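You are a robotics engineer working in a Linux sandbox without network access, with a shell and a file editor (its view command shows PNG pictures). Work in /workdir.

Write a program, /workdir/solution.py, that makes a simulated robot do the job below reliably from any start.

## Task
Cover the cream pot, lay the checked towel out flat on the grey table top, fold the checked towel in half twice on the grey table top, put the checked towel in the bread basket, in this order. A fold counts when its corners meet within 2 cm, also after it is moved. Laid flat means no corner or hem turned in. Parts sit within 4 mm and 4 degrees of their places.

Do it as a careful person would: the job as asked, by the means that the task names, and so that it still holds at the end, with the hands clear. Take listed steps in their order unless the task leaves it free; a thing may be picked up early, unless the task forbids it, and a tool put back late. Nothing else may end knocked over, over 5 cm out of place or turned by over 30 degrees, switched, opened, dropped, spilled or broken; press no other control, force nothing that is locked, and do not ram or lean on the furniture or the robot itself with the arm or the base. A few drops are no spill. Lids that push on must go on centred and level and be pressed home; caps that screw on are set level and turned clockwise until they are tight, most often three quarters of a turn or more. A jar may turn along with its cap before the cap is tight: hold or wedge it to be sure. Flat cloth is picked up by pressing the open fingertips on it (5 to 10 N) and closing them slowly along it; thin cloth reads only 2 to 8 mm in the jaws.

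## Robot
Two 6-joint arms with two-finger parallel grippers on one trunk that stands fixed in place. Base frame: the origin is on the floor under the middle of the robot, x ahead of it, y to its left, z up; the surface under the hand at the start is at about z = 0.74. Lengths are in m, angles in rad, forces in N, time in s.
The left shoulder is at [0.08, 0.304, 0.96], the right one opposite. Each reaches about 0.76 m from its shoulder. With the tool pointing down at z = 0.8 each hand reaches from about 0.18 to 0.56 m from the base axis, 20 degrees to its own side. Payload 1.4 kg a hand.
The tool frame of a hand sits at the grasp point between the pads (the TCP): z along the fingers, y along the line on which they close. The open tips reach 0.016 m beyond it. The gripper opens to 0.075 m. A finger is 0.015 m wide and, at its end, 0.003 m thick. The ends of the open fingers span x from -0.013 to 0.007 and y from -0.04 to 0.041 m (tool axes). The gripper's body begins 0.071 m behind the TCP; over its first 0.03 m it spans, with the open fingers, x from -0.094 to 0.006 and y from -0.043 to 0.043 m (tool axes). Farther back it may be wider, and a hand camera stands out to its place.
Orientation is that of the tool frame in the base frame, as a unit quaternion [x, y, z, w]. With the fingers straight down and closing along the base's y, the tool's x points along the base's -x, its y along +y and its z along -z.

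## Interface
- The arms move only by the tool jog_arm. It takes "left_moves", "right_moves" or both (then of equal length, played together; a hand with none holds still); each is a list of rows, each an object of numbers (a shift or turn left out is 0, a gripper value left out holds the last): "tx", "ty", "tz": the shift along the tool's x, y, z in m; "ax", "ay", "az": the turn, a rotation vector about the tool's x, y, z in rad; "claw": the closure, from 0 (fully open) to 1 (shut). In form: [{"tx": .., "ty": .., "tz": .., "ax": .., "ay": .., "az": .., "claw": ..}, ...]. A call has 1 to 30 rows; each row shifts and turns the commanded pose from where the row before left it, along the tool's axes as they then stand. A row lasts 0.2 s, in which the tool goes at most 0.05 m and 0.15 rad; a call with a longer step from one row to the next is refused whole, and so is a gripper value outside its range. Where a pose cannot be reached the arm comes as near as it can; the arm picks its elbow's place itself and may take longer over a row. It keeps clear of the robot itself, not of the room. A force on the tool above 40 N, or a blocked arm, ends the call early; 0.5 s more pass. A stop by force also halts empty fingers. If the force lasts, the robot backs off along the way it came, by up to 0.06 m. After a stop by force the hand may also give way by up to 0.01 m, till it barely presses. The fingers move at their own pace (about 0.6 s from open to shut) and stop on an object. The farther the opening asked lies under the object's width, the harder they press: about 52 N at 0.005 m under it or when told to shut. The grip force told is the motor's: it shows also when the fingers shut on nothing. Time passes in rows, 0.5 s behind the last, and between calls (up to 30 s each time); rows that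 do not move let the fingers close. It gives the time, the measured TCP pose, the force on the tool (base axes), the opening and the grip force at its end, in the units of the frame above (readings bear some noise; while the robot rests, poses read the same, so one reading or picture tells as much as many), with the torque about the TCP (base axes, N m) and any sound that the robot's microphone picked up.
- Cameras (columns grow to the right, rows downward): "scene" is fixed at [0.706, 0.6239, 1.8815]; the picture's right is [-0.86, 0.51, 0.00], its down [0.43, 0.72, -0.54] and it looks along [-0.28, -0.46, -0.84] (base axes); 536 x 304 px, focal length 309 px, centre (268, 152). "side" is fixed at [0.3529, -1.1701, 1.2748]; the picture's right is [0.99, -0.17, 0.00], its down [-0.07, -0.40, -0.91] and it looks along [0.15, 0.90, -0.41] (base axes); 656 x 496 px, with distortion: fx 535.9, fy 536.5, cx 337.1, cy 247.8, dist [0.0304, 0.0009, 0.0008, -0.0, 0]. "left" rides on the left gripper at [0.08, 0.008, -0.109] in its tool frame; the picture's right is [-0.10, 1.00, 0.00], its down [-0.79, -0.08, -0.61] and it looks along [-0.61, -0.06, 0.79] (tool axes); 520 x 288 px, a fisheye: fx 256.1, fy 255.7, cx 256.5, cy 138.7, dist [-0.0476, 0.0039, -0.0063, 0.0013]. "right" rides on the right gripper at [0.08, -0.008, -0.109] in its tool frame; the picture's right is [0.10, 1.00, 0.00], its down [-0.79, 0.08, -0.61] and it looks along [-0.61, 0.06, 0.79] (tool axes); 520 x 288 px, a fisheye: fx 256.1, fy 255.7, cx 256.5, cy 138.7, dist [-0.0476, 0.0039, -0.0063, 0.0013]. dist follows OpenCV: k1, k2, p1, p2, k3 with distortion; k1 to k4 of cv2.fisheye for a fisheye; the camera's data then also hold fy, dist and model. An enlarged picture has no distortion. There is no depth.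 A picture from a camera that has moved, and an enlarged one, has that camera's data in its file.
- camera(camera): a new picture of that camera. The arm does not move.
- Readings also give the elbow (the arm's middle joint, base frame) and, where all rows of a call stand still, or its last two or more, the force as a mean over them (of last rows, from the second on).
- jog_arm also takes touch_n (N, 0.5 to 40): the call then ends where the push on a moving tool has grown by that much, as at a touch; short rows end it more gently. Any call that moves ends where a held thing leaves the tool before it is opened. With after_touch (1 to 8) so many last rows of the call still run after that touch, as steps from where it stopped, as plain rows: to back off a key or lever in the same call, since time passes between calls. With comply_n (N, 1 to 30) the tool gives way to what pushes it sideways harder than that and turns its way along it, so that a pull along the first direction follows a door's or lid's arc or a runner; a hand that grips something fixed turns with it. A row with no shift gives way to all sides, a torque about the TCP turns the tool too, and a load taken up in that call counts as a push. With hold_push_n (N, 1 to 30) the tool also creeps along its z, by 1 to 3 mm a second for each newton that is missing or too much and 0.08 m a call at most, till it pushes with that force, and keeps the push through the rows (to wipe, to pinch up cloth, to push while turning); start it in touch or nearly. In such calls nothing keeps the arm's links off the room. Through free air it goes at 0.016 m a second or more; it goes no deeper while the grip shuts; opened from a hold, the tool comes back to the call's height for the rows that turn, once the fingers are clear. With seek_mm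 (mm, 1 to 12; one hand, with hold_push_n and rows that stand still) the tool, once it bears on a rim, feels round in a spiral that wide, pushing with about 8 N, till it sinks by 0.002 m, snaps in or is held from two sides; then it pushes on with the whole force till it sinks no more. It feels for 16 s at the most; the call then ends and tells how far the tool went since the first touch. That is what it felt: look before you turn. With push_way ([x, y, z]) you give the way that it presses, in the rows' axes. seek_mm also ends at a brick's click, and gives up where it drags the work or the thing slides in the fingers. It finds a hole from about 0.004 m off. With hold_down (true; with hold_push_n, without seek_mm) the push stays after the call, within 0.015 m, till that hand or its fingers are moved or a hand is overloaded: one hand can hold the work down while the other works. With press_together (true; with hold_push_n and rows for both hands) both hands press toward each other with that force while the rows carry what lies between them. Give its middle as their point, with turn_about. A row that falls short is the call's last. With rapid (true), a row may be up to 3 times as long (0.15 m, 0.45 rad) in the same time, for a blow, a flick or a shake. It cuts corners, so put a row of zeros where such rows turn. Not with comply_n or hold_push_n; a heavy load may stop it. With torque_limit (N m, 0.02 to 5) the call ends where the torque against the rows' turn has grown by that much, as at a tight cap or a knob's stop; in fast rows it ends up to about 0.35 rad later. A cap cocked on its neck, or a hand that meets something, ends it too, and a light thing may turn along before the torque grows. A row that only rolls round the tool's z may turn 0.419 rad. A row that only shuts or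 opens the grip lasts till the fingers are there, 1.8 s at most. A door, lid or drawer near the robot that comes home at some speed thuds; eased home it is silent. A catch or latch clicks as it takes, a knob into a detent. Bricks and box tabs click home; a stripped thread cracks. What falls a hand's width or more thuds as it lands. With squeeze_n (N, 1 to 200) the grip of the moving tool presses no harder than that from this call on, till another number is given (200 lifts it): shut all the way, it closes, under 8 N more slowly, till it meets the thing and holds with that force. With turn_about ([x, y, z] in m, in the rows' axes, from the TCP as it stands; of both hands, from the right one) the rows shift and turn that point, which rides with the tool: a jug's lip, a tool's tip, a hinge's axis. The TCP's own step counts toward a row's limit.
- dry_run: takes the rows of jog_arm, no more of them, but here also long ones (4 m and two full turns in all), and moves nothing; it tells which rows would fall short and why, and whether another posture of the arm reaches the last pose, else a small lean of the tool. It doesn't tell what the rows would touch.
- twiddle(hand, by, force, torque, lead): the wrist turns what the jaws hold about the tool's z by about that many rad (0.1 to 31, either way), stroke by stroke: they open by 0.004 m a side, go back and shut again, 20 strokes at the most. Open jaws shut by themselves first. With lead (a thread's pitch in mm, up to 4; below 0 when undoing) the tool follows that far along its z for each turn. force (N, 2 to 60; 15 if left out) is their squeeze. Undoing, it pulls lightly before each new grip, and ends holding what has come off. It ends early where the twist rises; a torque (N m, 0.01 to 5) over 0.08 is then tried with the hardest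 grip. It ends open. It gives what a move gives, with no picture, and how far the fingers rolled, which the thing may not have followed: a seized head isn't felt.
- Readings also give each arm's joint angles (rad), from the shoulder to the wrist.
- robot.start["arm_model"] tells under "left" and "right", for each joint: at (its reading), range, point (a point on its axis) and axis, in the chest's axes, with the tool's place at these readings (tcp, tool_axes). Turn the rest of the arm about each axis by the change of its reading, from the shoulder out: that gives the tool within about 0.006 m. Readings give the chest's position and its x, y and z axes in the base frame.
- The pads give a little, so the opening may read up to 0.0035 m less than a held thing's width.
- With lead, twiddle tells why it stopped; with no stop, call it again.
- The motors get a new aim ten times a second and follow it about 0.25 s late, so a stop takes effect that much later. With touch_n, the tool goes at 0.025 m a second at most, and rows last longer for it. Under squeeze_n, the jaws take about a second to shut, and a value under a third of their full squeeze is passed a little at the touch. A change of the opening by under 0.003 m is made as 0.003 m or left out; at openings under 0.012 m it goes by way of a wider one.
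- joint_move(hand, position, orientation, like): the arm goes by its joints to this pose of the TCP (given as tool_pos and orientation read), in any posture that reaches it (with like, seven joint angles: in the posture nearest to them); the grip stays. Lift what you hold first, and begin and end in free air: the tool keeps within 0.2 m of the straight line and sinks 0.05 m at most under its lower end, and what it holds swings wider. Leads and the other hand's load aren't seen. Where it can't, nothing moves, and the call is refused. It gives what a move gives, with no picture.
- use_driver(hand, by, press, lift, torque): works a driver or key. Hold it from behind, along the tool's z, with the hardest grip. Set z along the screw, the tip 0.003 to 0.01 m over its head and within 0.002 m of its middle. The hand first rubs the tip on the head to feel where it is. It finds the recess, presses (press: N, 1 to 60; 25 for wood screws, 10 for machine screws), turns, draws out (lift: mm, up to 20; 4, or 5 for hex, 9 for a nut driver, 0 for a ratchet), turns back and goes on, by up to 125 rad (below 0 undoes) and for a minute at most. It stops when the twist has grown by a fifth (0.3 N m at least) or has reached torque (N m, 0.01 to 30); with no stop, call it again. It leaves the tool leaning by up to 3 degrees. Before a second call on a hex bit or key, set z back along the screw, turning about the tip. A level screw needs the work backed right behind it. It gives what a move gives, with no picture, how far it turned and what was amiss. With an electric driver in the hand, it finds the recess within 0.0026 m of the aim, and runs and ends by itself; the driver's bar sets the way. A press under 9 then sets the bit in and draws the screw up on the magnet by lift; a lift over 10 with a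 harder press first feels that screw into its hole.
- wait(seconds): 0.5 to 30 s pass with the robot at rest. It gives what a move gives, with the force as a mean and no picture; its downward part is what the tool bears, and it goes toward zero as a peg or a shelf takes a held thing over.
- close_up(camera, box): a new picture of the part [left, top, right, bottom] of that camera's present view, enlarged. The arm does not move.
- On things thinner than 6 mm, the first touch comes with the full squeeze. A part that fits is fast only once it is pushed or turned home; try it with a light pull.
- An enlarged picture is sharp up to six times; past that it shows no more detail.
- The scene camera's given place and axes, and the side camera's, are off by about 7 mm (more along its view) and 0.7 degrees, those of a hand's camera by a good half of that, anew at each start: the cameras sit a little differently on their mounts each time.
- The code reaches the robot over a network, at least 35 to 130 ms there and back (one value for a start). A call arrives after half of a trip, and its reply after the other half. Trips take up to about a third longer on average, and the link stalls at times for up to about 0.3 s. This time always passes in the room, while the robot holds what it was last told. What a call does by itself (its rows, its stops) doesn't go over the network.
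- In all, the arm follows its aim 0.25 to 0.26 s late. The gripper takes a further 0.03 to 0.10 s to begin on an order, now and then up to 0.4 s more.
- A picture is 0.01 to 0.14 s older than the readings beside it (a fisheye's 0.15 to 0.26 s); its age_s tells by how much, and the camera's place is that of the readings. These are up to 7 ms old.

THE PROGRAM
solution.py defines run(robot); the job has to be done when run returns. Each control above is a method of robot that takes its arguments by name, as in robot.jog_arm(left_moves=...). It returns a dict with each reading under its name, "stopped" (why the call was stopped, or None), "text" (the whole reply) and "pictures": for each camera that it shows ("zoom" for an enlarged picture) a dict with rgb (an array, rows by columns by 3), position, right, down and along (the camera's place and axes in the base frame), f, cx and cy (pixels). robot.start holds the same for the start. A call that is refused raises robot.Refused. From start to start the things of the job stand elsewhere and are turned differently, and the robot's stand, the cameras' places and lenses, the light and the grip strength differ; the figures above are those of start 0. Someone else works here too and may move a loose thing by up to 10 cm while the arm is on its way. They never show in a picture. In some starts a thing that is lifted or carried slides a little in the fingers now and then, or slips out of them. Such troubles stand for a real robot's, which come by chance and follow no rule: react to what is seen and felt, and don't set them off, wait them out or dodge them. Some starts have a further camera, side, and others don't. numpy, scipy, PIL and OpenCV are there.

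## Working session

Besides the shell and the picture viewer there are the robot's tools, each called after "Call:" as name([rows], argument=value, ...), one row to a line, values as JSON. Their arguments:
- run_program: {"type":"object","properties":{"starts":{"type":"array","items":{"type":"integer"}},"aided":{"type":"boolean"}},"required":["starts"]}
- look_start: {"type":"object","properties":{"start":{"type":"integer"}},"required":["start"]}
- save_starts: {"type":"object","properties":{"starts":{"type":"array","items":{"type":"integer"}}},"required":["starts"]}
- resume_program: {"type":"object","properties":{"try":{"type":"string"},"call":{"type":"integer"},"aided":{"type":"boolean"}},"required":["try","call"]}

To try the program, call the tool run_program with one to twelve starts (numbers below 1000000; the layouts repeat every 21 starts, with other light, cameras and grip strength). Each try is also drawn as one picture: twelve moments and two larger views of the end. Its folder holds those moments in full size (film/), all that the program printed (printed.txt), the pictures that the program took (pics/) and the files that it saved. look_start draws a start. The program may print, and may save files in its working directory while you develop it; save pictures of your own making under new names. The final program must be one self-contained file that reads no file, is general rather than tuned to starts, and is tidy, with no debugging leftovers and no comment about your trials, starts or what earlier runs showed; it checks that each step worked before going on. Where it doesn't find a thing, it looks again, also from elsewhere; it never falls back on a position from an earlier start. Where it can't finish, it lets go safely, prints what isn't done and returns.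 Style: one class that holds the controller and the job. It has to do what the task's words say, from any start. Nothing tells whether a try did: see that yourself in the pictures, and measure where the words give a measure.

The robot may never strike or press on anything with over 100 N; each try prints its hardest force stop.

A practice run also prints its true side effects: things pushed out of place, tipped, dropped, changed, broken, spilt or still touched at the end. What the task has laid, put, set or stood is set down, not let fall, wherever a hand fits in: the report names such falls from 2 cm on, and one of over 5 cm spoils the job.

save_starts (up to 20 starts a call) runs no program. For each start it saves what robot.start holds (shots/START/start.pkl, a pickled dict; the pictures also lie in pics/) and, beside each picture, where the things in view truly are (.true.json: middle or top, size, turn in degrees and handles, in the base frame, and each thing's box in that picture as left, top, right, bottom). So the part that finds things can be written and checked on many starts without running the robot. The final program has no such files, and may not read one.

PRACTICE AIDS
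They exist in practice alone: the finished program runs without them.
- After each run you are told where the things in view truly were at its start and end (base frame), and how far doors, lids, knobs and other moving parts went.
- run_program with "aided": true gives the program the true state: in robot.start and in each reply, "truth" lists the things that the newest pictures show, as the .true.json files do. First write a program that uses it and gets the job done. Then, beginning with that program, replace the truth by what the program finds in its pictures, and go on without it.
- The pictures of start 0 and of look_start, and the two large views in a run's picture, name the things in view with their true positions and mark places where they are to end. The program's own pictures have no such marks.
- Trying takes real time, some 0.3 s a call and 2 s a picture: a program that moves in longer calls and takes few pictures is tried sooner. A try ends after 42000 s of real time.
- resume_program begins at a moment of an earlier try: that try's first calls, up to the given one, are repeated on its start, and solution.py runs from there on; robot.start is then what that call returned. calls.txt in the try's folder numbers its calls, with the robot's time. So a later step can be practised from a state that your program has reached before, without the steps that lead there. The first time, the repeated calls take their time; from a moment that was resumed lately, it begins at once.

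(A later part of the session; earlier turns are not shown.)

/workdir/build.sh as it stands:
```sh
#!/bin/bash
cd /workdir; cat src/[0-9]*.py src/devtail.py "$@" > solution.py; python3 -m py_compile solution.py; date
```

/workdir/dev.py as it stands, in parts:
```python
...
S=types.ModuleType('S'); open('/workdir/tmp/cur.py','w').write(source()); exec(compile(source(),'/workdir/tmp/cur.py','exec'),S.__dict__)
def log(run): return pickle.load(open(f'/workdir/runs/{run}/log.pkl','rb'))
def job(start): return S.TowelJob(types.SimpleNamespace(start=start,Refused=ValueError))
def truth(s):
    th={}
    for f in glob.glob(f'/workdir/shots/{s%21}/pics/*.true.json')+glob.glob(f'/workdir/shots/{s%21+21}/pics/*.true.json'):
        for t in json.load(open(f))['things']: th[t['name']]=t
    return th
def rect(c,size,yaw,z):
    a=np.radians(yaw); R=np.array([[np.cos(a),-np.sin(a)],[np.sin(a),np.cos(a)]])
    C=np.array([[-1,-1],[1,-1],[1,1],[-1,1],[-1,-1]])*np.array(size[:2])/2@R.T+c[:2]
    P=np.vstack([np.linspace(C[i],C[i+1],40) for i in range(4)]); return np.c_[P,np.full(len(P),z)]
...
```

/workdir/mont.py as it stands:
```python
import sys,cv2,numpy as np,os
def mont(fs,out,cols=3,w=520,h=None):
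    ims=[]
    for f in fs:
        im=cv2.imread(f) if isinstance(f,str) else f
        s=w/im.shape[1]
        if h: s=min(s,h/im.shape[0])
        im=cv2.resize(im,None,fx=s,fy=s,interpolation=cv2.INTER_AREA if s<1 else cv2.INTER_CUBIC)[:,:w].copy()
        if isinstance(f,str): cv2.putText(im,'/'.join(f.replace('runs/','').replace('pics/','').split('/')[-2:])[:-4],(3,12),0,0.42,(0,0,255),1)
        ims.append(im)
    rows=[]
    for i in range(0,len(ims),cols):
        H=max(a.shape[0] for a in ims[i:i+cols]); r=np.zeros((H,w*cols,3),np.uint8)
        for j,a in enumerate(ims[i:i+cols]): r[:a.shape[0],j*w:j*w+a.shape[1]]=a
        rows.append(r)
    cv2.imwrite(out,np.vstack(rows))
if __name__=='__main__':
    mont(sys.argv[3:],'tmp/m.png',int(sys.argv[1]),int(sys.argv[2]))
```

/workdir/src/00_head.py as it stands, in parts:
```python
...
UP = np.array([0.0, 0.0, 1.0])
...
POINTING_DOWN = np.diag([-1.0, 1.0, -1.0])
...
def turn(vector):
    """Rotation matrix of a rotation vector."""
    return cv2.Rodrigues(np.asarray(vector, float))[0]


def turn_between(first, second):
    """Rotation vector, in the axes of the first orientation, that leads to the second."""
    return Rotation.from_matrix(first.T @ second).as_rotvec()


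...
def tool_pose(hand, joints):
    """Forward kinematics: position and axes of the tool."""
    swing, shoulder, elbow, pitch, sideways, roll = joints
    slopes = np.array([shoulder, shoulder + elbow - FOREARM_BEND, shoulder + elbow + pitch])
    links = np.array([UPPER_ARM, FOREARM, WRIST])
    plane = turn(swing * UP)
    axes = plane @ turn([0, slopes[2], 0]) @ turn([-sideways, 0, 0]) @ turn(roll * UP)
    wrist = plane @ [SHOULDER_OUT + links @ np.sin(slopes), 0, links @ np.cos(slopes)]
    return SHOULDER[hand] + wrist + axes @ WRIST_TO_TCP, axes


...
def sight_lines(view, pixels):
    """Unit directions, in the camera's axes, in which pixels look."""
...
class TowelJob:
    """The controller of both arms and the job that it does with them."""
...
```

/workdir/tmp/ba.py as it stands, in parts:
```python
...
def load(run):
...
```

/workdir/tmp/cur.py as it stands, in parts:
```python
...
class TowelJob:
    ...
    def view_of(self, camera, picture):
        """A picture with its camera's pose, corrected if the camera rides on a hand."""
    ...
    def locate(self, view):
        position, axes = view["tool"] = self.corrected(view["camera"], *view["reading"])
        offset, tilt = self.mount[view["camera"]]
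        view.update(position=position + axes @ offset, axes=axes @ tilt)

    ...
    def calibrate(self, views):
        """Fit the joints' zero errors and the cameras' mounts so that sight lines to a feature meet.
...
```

```bash
cd /workdir; python3 mont.py 2 656 start0/pics/000_scene.png start0/pics/000_side.png start0/pics/000_left.png start0/pics/000_right.png; python3 -c "
import json
for t in json.load(open('shots/0/pics/000_scene.true.json'))['things']: print(t)
"; ls runs; cat runs/007_start0/out.txt | cut -c1-330
```

```text
{'name': 'sour cream lid', 'centre': [0.564, 0.436, 0.765], 'size': [0.074, 0.074, 0.038], 'yaw': 175.0, 'tilt': 13, 'foot_top_z': [0.737, 0.792], 'box': [262, 255, 283, 278]}
{'name': 'checked towel', 'centre': [0.34, 0.402, 0.764], 'corners': [[0.261, 0.333, 0.741], [0.42, 0.313, 0.755], [0.455, 0.452, 0.77], [0.264, 0.504, 0.761]], 'top_z': 0.813, 'own_corners': [[0.261, 0.333, 0.741], [0.258, 0.469, 0.741], [0.307, 0.421, 0.779], [0.361, 0.315, 0.741]], 'lies_open': 0.23, 'box': [287, 203, 353, 255]}
{'name': 'grey table top', 'top': [0.485, -0.025, 0.74], 'size': [1.19, 0.69], 'yaw': -90.0}
{'name': 'basket', 'top': [0.345, -0.363, 0.745], 'size': [0.225, 0.295], 'yaw': -99.0}
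{'name': 'sour cream pot', 'centre': [0.535, 0.28, 0.775], 'size': [0.074, 0.074, 0.055], 'yaw': -90.0, 'tilt': 0, 'foot_top_z': [0.748, 0.803], 'box': [247, 212, 268, 235]}
{'name': 'serving board', 'centre': [0.535, 0.33, 0.744], 'size': [0.19, 0.094, 0.008], 'yaw': -90.0, 'tilt': 0, 'foot_top_z': [0.74, 0.748], 'box': [242, 212, 288, 261]}
{'name': 'bread basket', 'centre': [0.345, -0.363, 0.762], 'size': [0.235, 0.305, 0.045], 'yaw': -99.0, 'tilt': 0, 'foot_top_z': [0.74, 0.785], 'box': [190, 68, 262, 123]}
003_start0
004_start0
005_start0
005_start12
005_start16
006_start0
006_start1
006_start10
006_start2
006_start4
006_start6
007_start0
007_start1
007_start12
007_start13
007_start6
007_start7
007_start8
007_start9
[21 26s 164r] hang1 towel [[0.357, -0.051, 0.862], [0.306, 0.01, 0.945], [0.364, -0.035, 0.984], [0.402, -0.061, 0.927]] 0.1 1.191
[23 30s 211r]  towel [[0.293, 0.088, 0.741], [0.278, 0.289, 0.741], [0.319, 0.231, 0.741], [0.382, 0.144, 0.744]] 0.28 0.842
[23 30s 211r] place right [0.296 0.11  1.395 0.   ] u 1.4345891112152218
[28 43s 356r] pinch var 1 7.5s [(array([0.297, 0.113, 0.756]), [1.8, 2.2, 2.0])] [(array([0.302, 0.113, 0.755]), [0.1, -0.8, 8.8], 0.0038, 10.4)]
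[30 45s 373r] lifted [(array([0.29 , 0.101, 0.778]), 0.0035, 10.3)]
[30 45s 373r]  towel [[0.29, 0.101, 0.785], [0.278, 0.289, 0.741], [0.32, 0.23, 0.741], [0.381, 0.143, 0.744]] 0.26 0.841
[33 50s 424r] !! right hand out of reach, approached as far as the arm can: row 9 (row 9: joint 4 at its end (1 is at the shoulder); short by 0.013 m and 0.035 rad)
[33 50s 424r] hang2 towel [[0.313, 0.126, 1.052], [0.333, 0.202, 0.741], [0.376, 0.191, 0.741], [0.299, 0.102, 0.821]] 0.17 1.052
[36 55s 465r]  towel [[0.308, -0.112, 1.061], [0.399, 0.035, 0.748], [0.344, 0.21, 0.741], [0.318, -0.164, 0.776]] 0.24 1.061
[36 55s 465r] place left [ 0.342  0.188 -1.7    0.   ] u -1.6597913986635722
[41 68s 612r] pinch var 1 7.4s [(array([0.344, 0.188, 0.752]), [-1.1, -0.3, 4.0])] [(array([0.344, 0.189, 0.751]), [-2.4, 1.1, 8.7], 0.0024, 6.5)]
[43 70s 629r] lifted [(array([0.338, 0.192, 0.799]), 0.0024, 6.7)]
[43 70s 629r]  towel [[0.308, -0.113, 1.06], [0.399, 0.033, 0.748], [0.339, 0.253, 0.773], [0.3, -0.151, 0.775]] 0.21 1.06
[44 72s 659r] diag towel [[0.429, -0.107, 1.046], [0.426, 0.255, 0.826], [0.38, 0.37, 0.98], [0.442, 0.008, 0.764]] 0.2 1.046
[44 72s 659r] [([-2.2, -1.6, -1.8], 0.0024), ([-4.4, -1.7, -3.0], 0.0035)]
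[47 76s 698r] !! left hand out of reach, approached as far as the arm can: row 14 (row 14: the arm would meet the robot's body; short by 0.011 m and 0.017 rad) right hand out of reach, approached as far as the arm can: row 14 (row 14: the arm would meet the robot's body; short by 0.018 m and 0.017 rad)
[48 76s 700r]  towel [[0.198, -0.103, 0.804], [0.351, 0.244, 0.75], [0.177, 0.388, 0.741], [0.461, 0.035, 0.744]] 0.51 0.804
[54 79s 728r]  towel [[0.181, -0.124, 0.756], [0.351, 0.244, 0.75], [0.177, 0.388, 0.741], [0.461, 0.036, 0.744]] 0.54 0.788
[54 79s 728r] place right [0.439 0.04  2.815 0.   ] u 2.9549245541268943
[59 93s 880r] pinch var 1 7.4s [(array([0.438, 0.044, 0.755]), [-1.5, -1.4, 4.1])] [(array([0.443, 0.047, 0.754]), [-3.2, -2.2, 7.9], 0.0024, 28.0)]
[61 94s 897r] lifted [(array([0.429, 0.034, 0.776]), 0.0024, 28.1)]
[61 94s 897r]  towel [[0.213, -0.133, 0.75], [0.351, 0.245, 0.75], [0.196, 0.386, 0.744], [0.448, 0.033, 0.775]] 0.51 0.79
[62 99s 948r] edge towel [[0.482, -0.047, 0.788], [0.495, 0.277, 0.882], [0.431, 0.343, 1.028], [0.432, -0.078, 1.094]] 0.2 1.101
[62 99s 948r] [([-2.4, -0.9, -3.3], 0.0024), ([0.3, 0.8, 0.7], 0.0024)]
[65 103s 985r] !! left hand out of reach, approached as far as the arm can: row 15 (row 15: the arm would meet the robot's body; short by 0.003 m and 0.0 rad)
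[66 103s 986r]  towel [[0.469, -0.049, 0.741], [0.373, 0.273, 0.745], [0.195, 0.359, 0.741], [0.188, -0.082, 0.8]] 0.6 0.8
[69 107s 1014r]  towel [[0.469, -0.049, 0.741], [0.373, 0.273, 0.745], [0.199, 0.36, 0.741], [0.237, -0.09, 0.764]] 0.6 0.785
[73 107s 1018r] end
```

View /workdir/tmp/m.png

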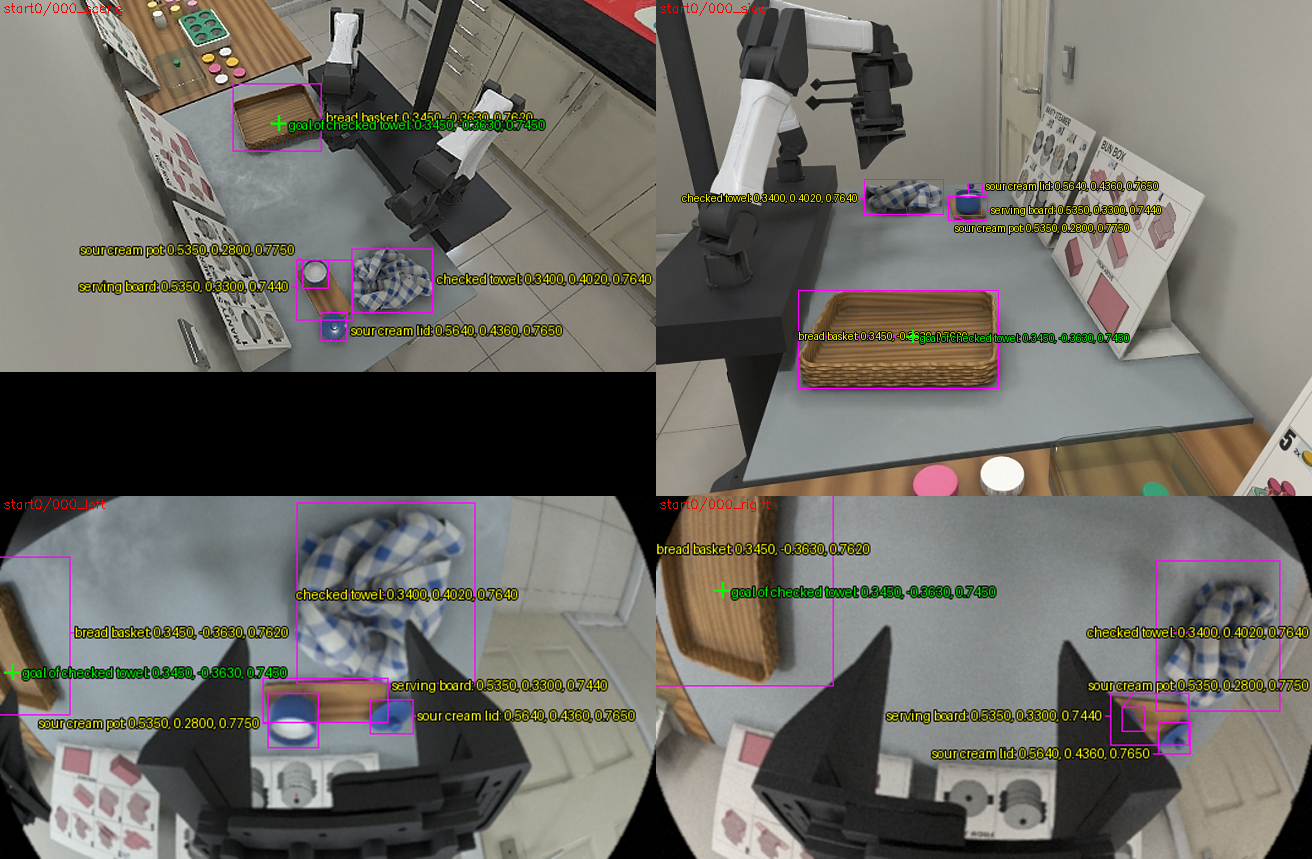

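```bash
cd /workdir; cat > tmp/lay.py <<'E'
import sys; sys.path.insert(0,'.')
from dev import *
for s in range(21):
    th=truth(s); T=th['grey table top']; B=th['bread basket']; c=np.array(T['top'])
    P=rect(np.array(B['centre']),[.305,.235],B['yaw']+90,0)
    print(s,'table',c[:2],T['yaw'],'basket',np.array(B['centre'][:2]),round(B['yaw']+90),'ymax %.2f'%P[:,1].max(),'at x %.2f'%P[P[:,1].argmax(),0],'heap',th['checked towel']['centre'][:2],'lid',th['sour cream lid']['centre'][:2],th['sour cream lid']['tilt'],'pot',th['sour cream pot']['centre'][:2])
E
python3 tmp/lay.py; grep -h "pinch var" runs/007_*/out.txt | cut -c1-220
```

```text
0 table [ 0.485 -0.025] -90.0 basket [ 0.345 -0.363] -9 ymax -0.22 at x 0.21 heap [0.34, 0.402] lid [0.564, 0.436] 13 pot [0.535, 0.28]
[28 43s 356r] pinch var 1 7.5s [(array([0.297, 0.113, 0.756]), [1.8, 2.2, 2.0])] [(array([0.302, 0.113, 0.755]), [0.1, -0.8, 8.8], 0.0038, 10.4)]
[41 68s 612r] pinch var 1 7.4s [(array([0.344, 0.188, 0.752]), [-1.1, -0.3, 4.0])] [(array([0.344, 0.189, 0.751]), [-2.4, 1.1, 8.7], 0.0024, 6.5)]
[59 93s 880r] pinch var 1 7.4s [(array([0.438, 0.044, 0.755]), [-1.5, -1.4, 4.1])] [(array([0.443, 0.047, 0.754]), [-3.2, -2.2, 7.9], 0.0024, 28.0)]
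[28 41s 318r] pinch var 0 4.0s [(array([0.494, 0.054, 0.759]), [0.4, 1.0, 1.4])] [(array([0.502, 0.073, 0.758]), [-2.7, -3.4, 7.5], 0.0018, 54.4)]
[41 61s 531r] pinch var 0 2.4s [(array([0.399, 0.027, 0.761]), [-0.1, 0.0, 7.7])] [(array([0.401, 0.027, 0.76 ]), [-2.7, 2.9, 7.0], 0.0018, 45.6)]
[28 43s 346r] pinch var 0 3.0s [(array([0.361, 0.171, 0.759]), [-2.4, -2.7, 5.3])] [(array([0.364, 0.181, 0.759]), [-2.4, -3.5, 6.5], 0.0025, 51.3)]
[41 66s 615r] pinch var 0 6.0s [(array([0.379, 0.232, 0.758]), [-0.5, -0.7, 7.0])] [(array([0.377, 0.234, 0.758]), [-1.8, 0.4, 8.2], 0.0023, 7.9)]
[59 85s 801r] pinch var 0 2.4s [(array([ 0.493, -0.045,  0.754]), [1.0, 0.9, 3.3])] [(array([ 0.497, -0.039,  0.754]), [0.2, 0.5, 6.0], 0.0014, 51.3)]
[28 44s 368r] pinch var 1 7.1s [(array([0.457, 0.023, 0.761]), [-0.9, -0.6, 5.7])] [(array([0.462, 0.025, 0.76 ]), [-2.4, -1.4, 8.7], 0.0, 1.2)]
[28 38s 298r] pinch var 0 2.4s [(array([0.376, 0.053, 0.761]), [1.9, 2.3, 7.1])] [(array([0.373, 0.054, 0.761]), [-1.9, -0.5, 7.4], 0.0031, 23.2)]
[40 54s 472r] pinch var 0 6.0s [(array([0.365, 0.209, 0.932]), [-2.0, 1.2, -0.6])] [(array([0.379, 0.2  , 0.873]), [-0.4, -0.2, 4.0], 0.0, 41.3)]
[27 36s 268r] pinch var 1 0.7s [(array([0.388, 0.11 , 0.879]), [-3.7, -4.6, -1.6])] [(array([0.387, 0.11 , 0.879]), [-0.9, -1.4, 0.1], 0.055, 0.0)]
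[40 55s 346r] pinch var 1 1.8s [(array([0.545, 0.128, 0.754]), [0.3, 0.2, 2.4])] [(array([0.541, 0.13 , 0.753]), [-2.4, 1.3, 4.7], 0.0, 40.6)]
[27 40s 357r] pinch var 2 3.2s [(array([ 0.297, -0.004,  0.913]), [0.2, -1.6, 0.0])] [(array([ 0.297, -0.004,  0.91 ]), [-1.4, -1.5, 0.4], 0.0, 45.9)]Traceback (most recent call last):
  File "/workdir/tmp/lay.py", line 4, in <module>
    th=truth(s); T=th['grey table top']; B=th['bread basket']; c=np.array(T['top'])
                                           ~~^^^^^^^^^^^^^^^^
KeyError: 'bread basket'
```

```bash
cd /workdir; cat > tmp/lay.py <<'E'
import sys; sys.path.insert(0,'.')
from dev import *
for s in range(21):
    th=truth(s); T=th['grey table top']; B=th['basket']; c=np.array(T['top'])
    P=rect(np.array(B['top']),[.305,.235],B['yaw']+90,0)
    g=lambda n:th.get(n,{}).get('centre',[0,0])[:2]
    print(s,'T',c[:2],'B',np.array(B['top'][:2]),round(B['yaw']+90),'ymax %.2f'%P[:,1].max(),'@x %.2f'%P[P[:,1].argmax(),0],'heap',g('checked towel'),'lid',g('sour cream lid'),th.get('sour cream lid',{}).get('tilt'),'pot',g('sour cream pot'))
E
python3 tmp/lay.py
cat > tmp/d1.py <<'E'
def experiment(R):
    J=TowelJob(R)
    def dry(h,place):
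        ax=turn(place[3]*UP)@turn([0,-place[4],0])@POINTING_DOWN
        p0,a0=J.aimed[h]; rows=[]
        for p,a in ((np.array([0.36,place[1],0.92]),ax),(np.array([0.36,place[1],place[2]]),ax),(np.array(place[:3]),ax)):
            st=np.r_[(p-p0)@a0,turn_between(a0,a)]; rows.append(dict(zip(('tx','ty','tz','ax','ay','az'),st.tolist()))); p0,a0=p,a
        return R._r.dry_run(**{h+'_moves':rows})['text']
    for y in (0.38,0.2):
      for hd in (0,-0.5,-0.8,-1.2,-1.57,0.8,1.57,-2.2):
        for lean in (0,-0.3,0.3):
            print(y,hd,lean,dry('left',[0.12,y,0.75,hd,lean])[:260].replace('\n',' '))
E
./build.sh tmp/d1.py
```

```text
0 T [ 0.485 -0.025] B [ 0.345 -0.363] -9 ymax -0.22 @x 0.21 heap [0.34, 0.402] lid [0.564, 0.436] 13 pot [0.535, 0.28]
1 T [ 0.585 -0.225] B [ 0.45  -0.518] -14 ymax -0.37 @x 0.33 heap [0.429, 0.197] lid [0.595, 0.196] 0 pot [0.634, 0.08]
2 T [ 0.635 -0.175] B [ 0.483 -0.496] -6 ymax -0.36 @x 0.34 heap [0.494, 0.298] lid [0.734, 0.29] 10 pot [0.685, 0.13]
3 T [0.573 0.396] B [0.716 0.027] 37 ymax 0.21 @x 0.77 heap [0.174, 0.596] lid [0.275, 0.726] 0 pot [0.392, 0.647]
4 T [ 0.535 -0.375] B [ 0.401 -0.687] 17 ymax -0.53 @x 0.51 heap [0.376, 0.101] lid [0.647, 0.035] 11 pot [0.585, -0.07]
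5 T [ 0.585 -0.225] B [ 0.441 -0.519] 1 ymax -0.40 @x 0.59 heap [0.442, 0.264] lid [0.607, 0.198] 0 pot [0.635, 0.08]
6 T [ 0.585 -0.125] B [ 0.441 -0.395] 22 ymax -0.23 @x 0.54 heap [0.411, 0.262] lid [0.656, 0.304] 0 pot [0.635, 0.18]
7 T [ 0.585 -0.225] B [ 0.45  -0.525] 4 ymax -0.40 @x 0.59 heap [0.442, 0.176] lid [0.681, 0.192] 0 pot [0.635, 0.08]
8 T [ 0.535 -0.375] B [ 0.395 -0.688] -6 ymax -0.56 @x 0.26 heap [0.365, 0.053] lid [0.641, 0.042] 14 pot [0.585, -0.07]
9 T [ 0.585 -0.125] B [ 0.41  -0.423] -3 ymax -0.30 @x 0.26 heap [0.399, 0.267] lid [0.695, 0.303] 12 pot [0.635, 0.18]
10 T [ 0.585 -0.125] B [ 0.445 -0.453] 23 ymax -0.29 @x 0.54 heap [0.43, 0.27] lid [0.6, 0.283] 0 pot [0.635, 0.18]
11 T [ 0.585 -0.225] B [ 0.439 -0.56 ] 13 ymax -0.41 @x 0.56 heap [0.44, 0.27] lid [0.622, 0.21] 0 pot [0.635, 0.08]
12 T [ 0.535 -0.075] B [ 0.373 -0.436] 8 ymax -0.30 @x 0.51 heap [0.402, 0.344] lid [0.605, 0.341] 0 pot [0.585, 0.23]
13 T [ 0.535 -0.175] B [ 0.391 -0.447] -6 ymax -0.31 @x 0.25 heap [0.373, 0.228] lid [0.579, 0.261] 0 pot [0.585, 0.13]
14 T [ 0.585 -0.025] B [ 0.41  -0.324] -2 ymax -0.20 @x 0.26 heap [0.405, 0.43] lid [0.693, 0.396] 13 pot [0.635, 0.28]
15 T [ 0.485 -0.125] B [ 0.304 -0.402] 0 ymax -0.28 @x 0.46 heap [0.305, 0.372] lid [0.497, 0.336] 13 pot [0.535, 0.18]
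16 T [ 0.585 -0.025] B [ 0.44  -0.322] -20 ymax -0.16 @x 0.34 heap [0.445, 0.362] lid [0.645, 0.432] 15 pot [0.635, 0.28]
17 T [ 0.585 -0.225] B [ 0.441 -0.586] -13 ymax -0.44 @x 0.32 heap [0.459, 0.22] lid [0.695, 0.179] 12 pot [0.635, 0.08]
18 T [ 0.485 -0.125] B [ 0.345 -0.514] -9 ymax -0.37 @x 0.21 heap [0.35, 0.368] lid [0.593, 0.278] 13 pot [0.535, 0.18]
19 T [ 0.535 -0.175] B [ 0.379 -0.512] 1 ymax -0.39 @x 0.53 heap [0.368, 0.281] lid [0.643, 0.276] 12 pot [0.585, 0.13]
20 T [ 0.585 -0.125] B [ 0.413 -0.448] 3 ymax -0.32 @x 0.56 heap [0.46, 0.344] lid [0.655, 0.297] 0 pot [0.635, 0.18]
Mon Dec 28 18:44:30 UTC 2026
```

Call:
run_program(starts=[0], aided=true)

```text
start 0: the program ran to its end; ended at 3 s after 48 calls; force stops 0; side effects: none; picture: runs/008_start0/film.png
truly, at the start (base frame, m): sour cream lid middle [0.564, 0.436, 0.765], turned 175.0 degrees; checked towel middle [0.34, 0.402, 0.764], its own corners [[0.261, 0.333, 0.741], [0.258, 0.469, 0.741], [0.307, 0.421, 0.779], [0.361, 0.315, 0.741]], 23% lying open; grey table top top [0.485, -0.025, 0.74], turned -90.0 degrees; basket top [0.345, -0.363, 0.745], turned -99.0 degrees; sour cream pot middle [0.535, 0.28, 0.775], turned -90.0 degrees; serving board middle [0.535, 0.33, 0.744], turned -90.0 degrees; bread basket middle [0.345, -0.363, 0.762], turned -99.0 degrees
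truly, at the end (base frame, m): sour cream lid middle [0.564, 0.436, 0.765], turned 175.0 degrees; checked towel middle [0.34, 0.402, 0.764], its own corners [[0.261, 0.333, 0.741], [0.258, 0.469, 0.741], [0.307, 0.421, 0.779], [0.361, 0.315, 0.741]], 23% lying open; grey table top top [0.485, -0.025, 0.74], turned -90.0 degrees; basket top [0.345, -0.363, 0.745], turned -99.0 degrees; sour cream pot middle [0.535, 0.28, 0.775], turned -90.0 degrees; serving board middle [0.535, 0.33, 0.744], turned -90.0 degrees; bread basket middle [0.345, -0.363, 0.762], turned -99.0 degrees
```

```bash
cd /workdir; head -2 runs/008_start0/out.txt; cat runs/008_start0/out.txt | sed -E 's/^([-0-9. ]+) .*(row [0-9]+: [a-z0-9 '"'"']*).*short by ([0-9.]+) m.*/\1 \2 \3/' | cut -c1-110
```

```text
0.38 0 0 left hand would fall short: row 3 (row 3: the arm would meet the robot's body; short by 0.135 m and 0.0 rad; no clear posture reaches the last pose from here)
0.38 0 -0.3 left hand would fall short: row 3 (row 3: the arm would meet the robot's body; short by 0.038 m and 0.0 rad; no clear posture reaches the last pose from here)
0.38 0 0 row 3: the arm would meet the robot's body 0.135
0.38 0 -0.3 row 3: the arm would meet the robot's body 0.038
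0.38 0 0.3 row 3: the arm would meet the robot's body 0.179
0.38 -0.5 0 row 3: the arm would meet the robot's body 0.124
0.38 -0.5 -0.3 row 3: the arm would meet the robot's body 0.066
0.38 -0.5 0.3 row 3: the arm would meet the robot's body 0.147
0.38 -0.8 0 row 3: the arm would meet the robot's body 0.092
0.38 -0.8 -0.3 row 3: the arm would meet the robot's body 0.082
0.38 -0.8 0.3 row 3: the arm would meet the robot's body 0.106
0.38 -1.2 0 row 3: the arm would meet the robot's body 0.105
0.38 -1.2 -0.3 row 3: the arm would meet the robot's body 0.101
0.38 -1.2 0.3 row 3: the arm would meet the robot's body 0.113
0.38 -1.57 0 row 3: the arm would meet the robot's body 0.109
0.38 -1.57 -0.3 row 3: the arm would meet the robot's body 0.109
0.38 -1.57 0.3 row 3: joint 6 at its end  0.109
0.38 0.8 0 row 3: the arm would meet the robot's body 0.118
0.38 0.8 -0.3 row 3: the arm would meet the robot's body 0.08
0.38 0.8 0.3 row 3: the arm would meet the robot's body 0.152
0.38 1.57 0 row 3: the arm would meet the robot's body 0.109
0.38 1.57 -0.3 row 3: the arm would meet the robot's body 0.109
0.38 1.57 0.3 row 3: the arm would meet the robot's body 0.109
0.38 -2.2 0 row 1: joint 6 at its end  0.017
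0.38 -2.2 -0.3 row 1: joint 6 at its end  0.01
0.38 -2.2 0.3 row 1: joint 6 at its end  0.024
0.2 0 0 row 3: the arm would meet the robot's body 0.135
0.2 0 -0.3 row 3: the arm would meet the robot's body 0.037
0.2 0 0.3 row 3: the arm would meet the robot's body 0.178
0.2 -0.5 0 row 3: the arm would meet the robot's body 0.125
0.2 -0.5 -0.3 row 3: the arm would meet the robot's body 0.066
0.2 -0.5 0.3 row 3: the arm would meet the robot's body 0.162
0.2 -0.8 0 row 3: the arm would meet the robot's body 0.108
0.2 -0.8 -0.3 row 3: the arm would meet the robot's body 0.082
0.2 -0.8 0.3 row 3: the arm would meet the robot's body 0.138
0.2 -1.2 0 row 3: the arm would meet the robot's body 0.105
0.2 -1.2 -0.3 row 1: the arm would meet the other arm 0.019
0.2 -1.2 0.3 row 3: the arm would meet the robot's body 0.113
0.2 -1.57 0 row 3: the arm would meet the robot's body 0.109
0.2 -1.57 -0.3 row 1: the arm would meet the other arm 0.048
0.2 -1.57 0.3 row 3: the arm would meet the robot's body 0.109
0.2 0.8 0 row 3: the arm would meet the robot's body 0.118
0.2 0.8 -0.3 row 3: the arm would meet the robot's body 0.08
0.2 0.8 0.3 row 3: the arm would meet the robot's body 0.15
0.2 1.57 0 row 3: the arm would meet the robot's body 0.109
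0.2 1.57 -0.3 row 3: the arm would meet the robot's body 0.109
0.2 1.57 0.3 row 3: joint 6 at its end  0.144
0.2 -2.2 0 row 3: the arm would meet the robot's body 0.148
0.2 -2.2 -0.3 row 1: the arm would meet the other arm 0.042
0.2 -2.2 0.3 row 3: the arm would meet the robot's body 0.137
[0 0s 18r] end
```

```bash
cd /workdir
cat > tmp/p1.py <<'E'
import sys; sys.path.insert(0,'.')
from dev import *
ims=[]
for s,idx in ((0,71),(12,71),(1,None),(6,None),(7,None),(13,None)):
    L=log(f'007_start{s}')
    z=[i for i,(n,k,r) in enumerate(L) if n=='close_up' and k['camera'] in('left','right')]
    i=idx or z[0]
    rgb=L[i][2]['pictures']['zoom']['rgb']
    f=cv2.GaussianBlur(rgb.astype(np.float32),(0,0),1.2)+4
    l=np.log(f); a=l[...,2]-l[...,1]; b=l[...,1]-l[...,0]
    vis=lambda x:cv2.applyColorMap(np.clip(x*128+128,0,255).astype(np.uint8),cv2.COLORMAP_JET)
    ims+= [rgb[...,::-1].copy(),vis((a-b-np.median(a-b))*8)]
mont(ims,'tmp/m.png',4,390)
E
python3 tmp/p1.py
```

```text
Traceback (most recent call last):
  File "/workdir/tmp/p1.py", line 8, in <module>
    rgb=L[i][2]['pictures']['zoom']['rgb']
        ~^^^
IndexError: list index out of range
```

View /workdir/tmp/m.png

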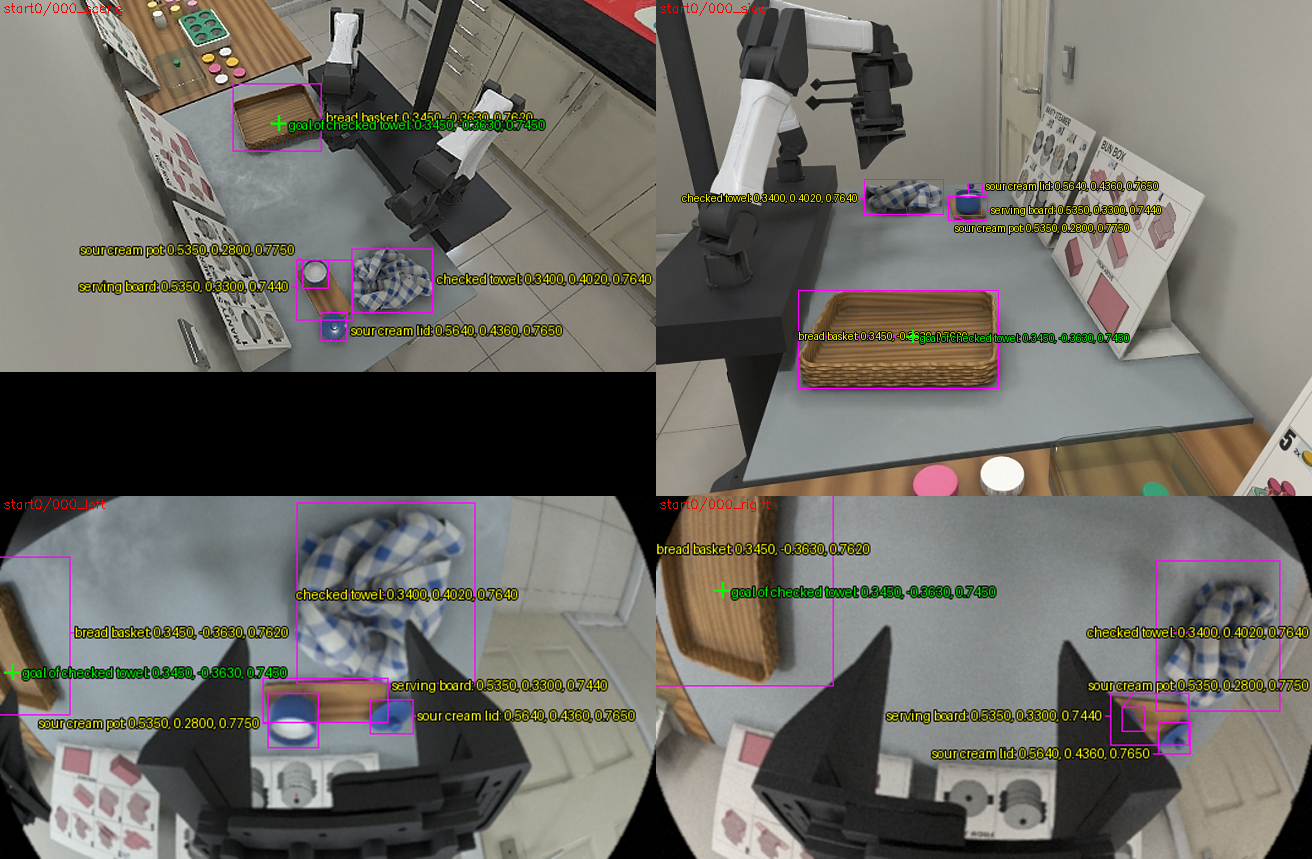

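```bash
cd /workdir; sed -i 's/((0,71),(12,71),/((0,-1),(12,-1),/; s/i=idx or z\[0\]/i=z[idx or 0]/' tmp/p1.py; rm tmp/m.png; python3 tmp/p1.py
```

```text
(no output)
```

View /workdir/tmp/m.png

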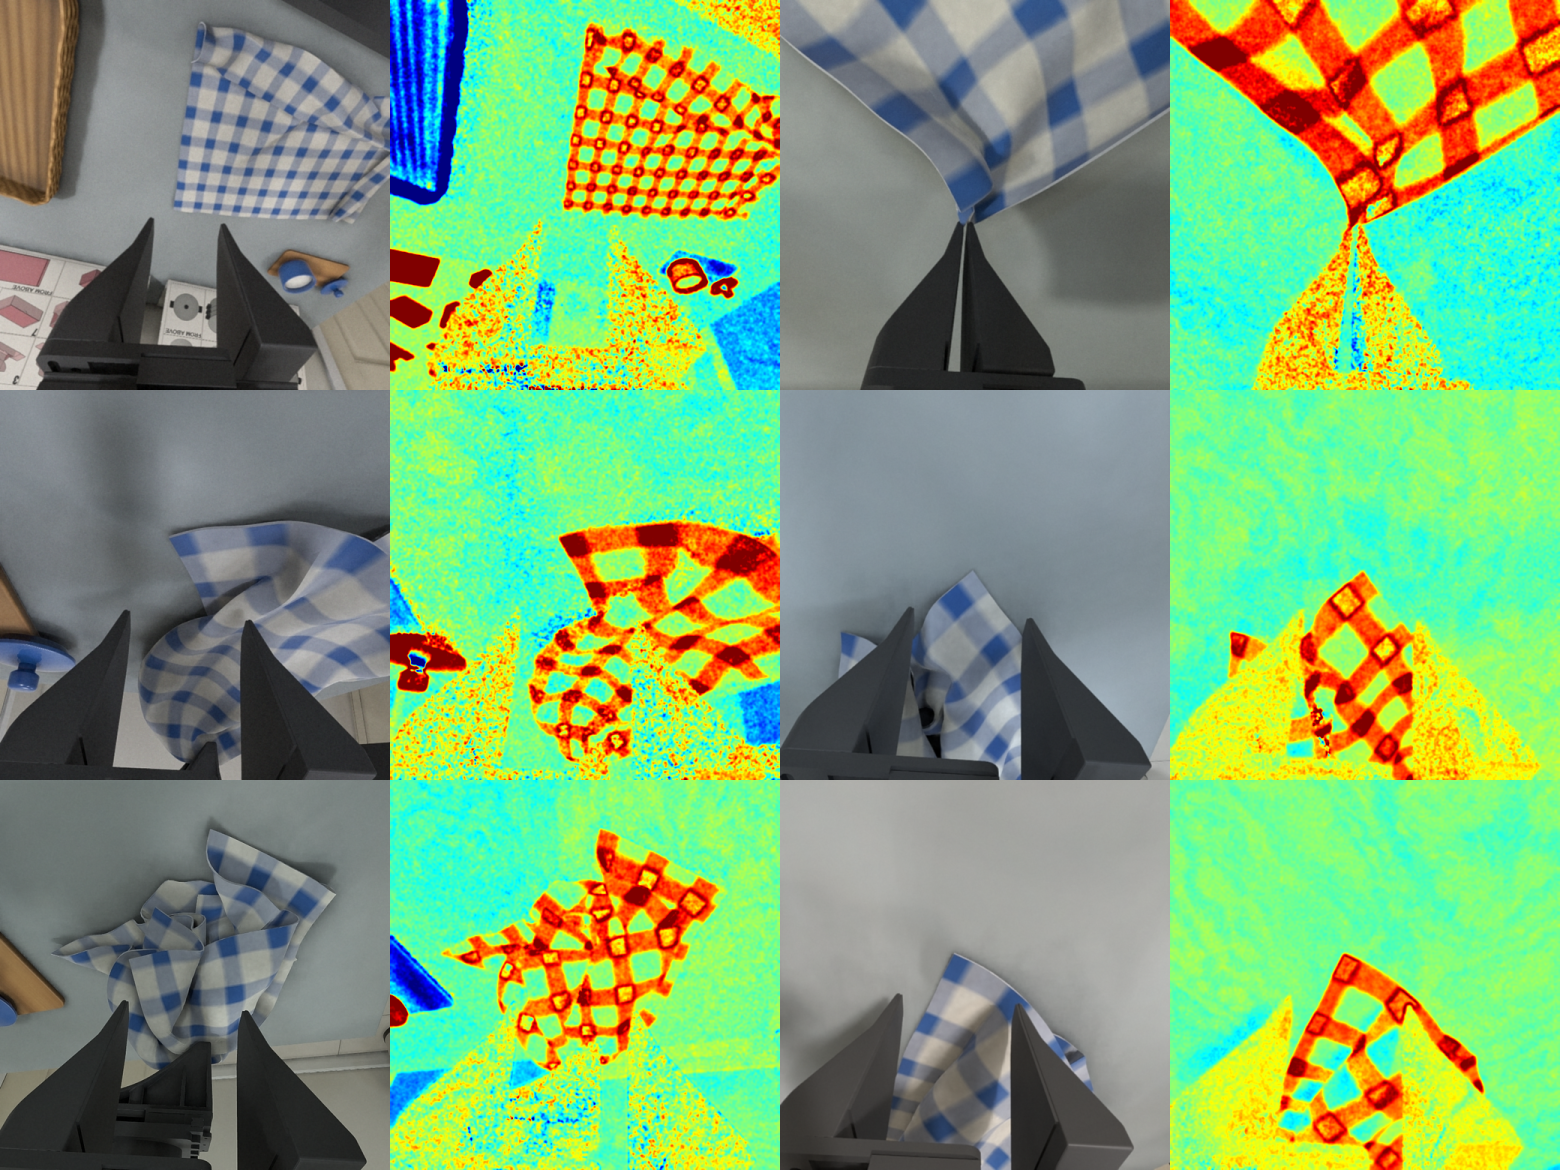

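```bash
cd /workdir; cat >> dev.py <<'E'
def replay(run):
    """job with calibration and all views {call: view}"""
    L=log(run); J=job(L[0][2]); V={}
    for i,(n,k,r) in enumerate(L):
        if 'left_tool_pos' in r: J.state=r
        if n in('camera','close_up'): V[i]=J.view_of(k['camera'],r['pictures'].get('zoom') or r['pictures'][k['camera']])
    f=f'/workdir/runs/{run}/cal.pkl'
    if os.path.exists(f): J.joint_error,J.base_error,J.mount=pickle.load(open(f,'rb'))
    else:
        J.calibrate([v for v in V.values() if v['camera'] in S.HANDS and v.get('model')=='fisheye'][:12]); pickle.dump((J.joint_error,J.base_error,J.mount),open(f,'wb'))
    for v in V.values():
        if v['camera'] in S.HANDS: J.locate(v)
    return J,V,L
def heat(x,lo,hi): return cv2.applyColorMap(np.clip((np.nan_to_num(x,nan=lo)-lo)/(hi-lo)*255,0,255).astype(np.uint8),cv2.COLORMAP_JET)
E
cat > tmp/p2.py <<'E'
import sys; sys.path.insert(0,'.')
from dev import *
ims=[]
for s,idx in ((0,-1),(0,-3),(12,-1),(6,0),(7,0),(13,0)):
    J,V,L=replay(f'007_start{s}')
    z=[i for i,v in V.items() if v['camera'] in S.HANDS and v.get('model')!='fisheye']
    v=V[z[idx]]; rgb=v['rgb']
    f=cv2.GaussianBlur(rgb.astype(np.float32),(0,0),1.2)+6
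    l=np.log(f); t=l@[.75,-2,1.25]; b=l@[-1,0,1]
    u=np.stack(np.meshgrid(np.arange(520),np.arange(520)),-1)
    d=S.sight_lines(v,u)@v['axes'].T@v['tool'][1]; o=(v['position']-v['tool'][0])@v['tool'][1]
    p=o+d*((0.016-o[2])/np.maximum(d[...,2:],.01)); back=0.011-p[...,0]; side=abs(p[...,1])-v['opening']/2
    m=(back>0)&(side>-0.004-0.12*back)&(side<0.008+0.9*back)|(back>0.09)
    im=rgb[...,::-1].copy(); im[m^S.ndimage.binary_erosion(m)]=(0,0,255)
    ims+= [im,heat(t-np.median(t[~m]),-.2,.2),heat(b-np.median(b[~m]),-.25,.25)]
mont(ims,'tmp/m.png',6,270)
E
OMP_NUM_THREADS=1 python3 tmp/p2.py
```

```text
(no output)
```

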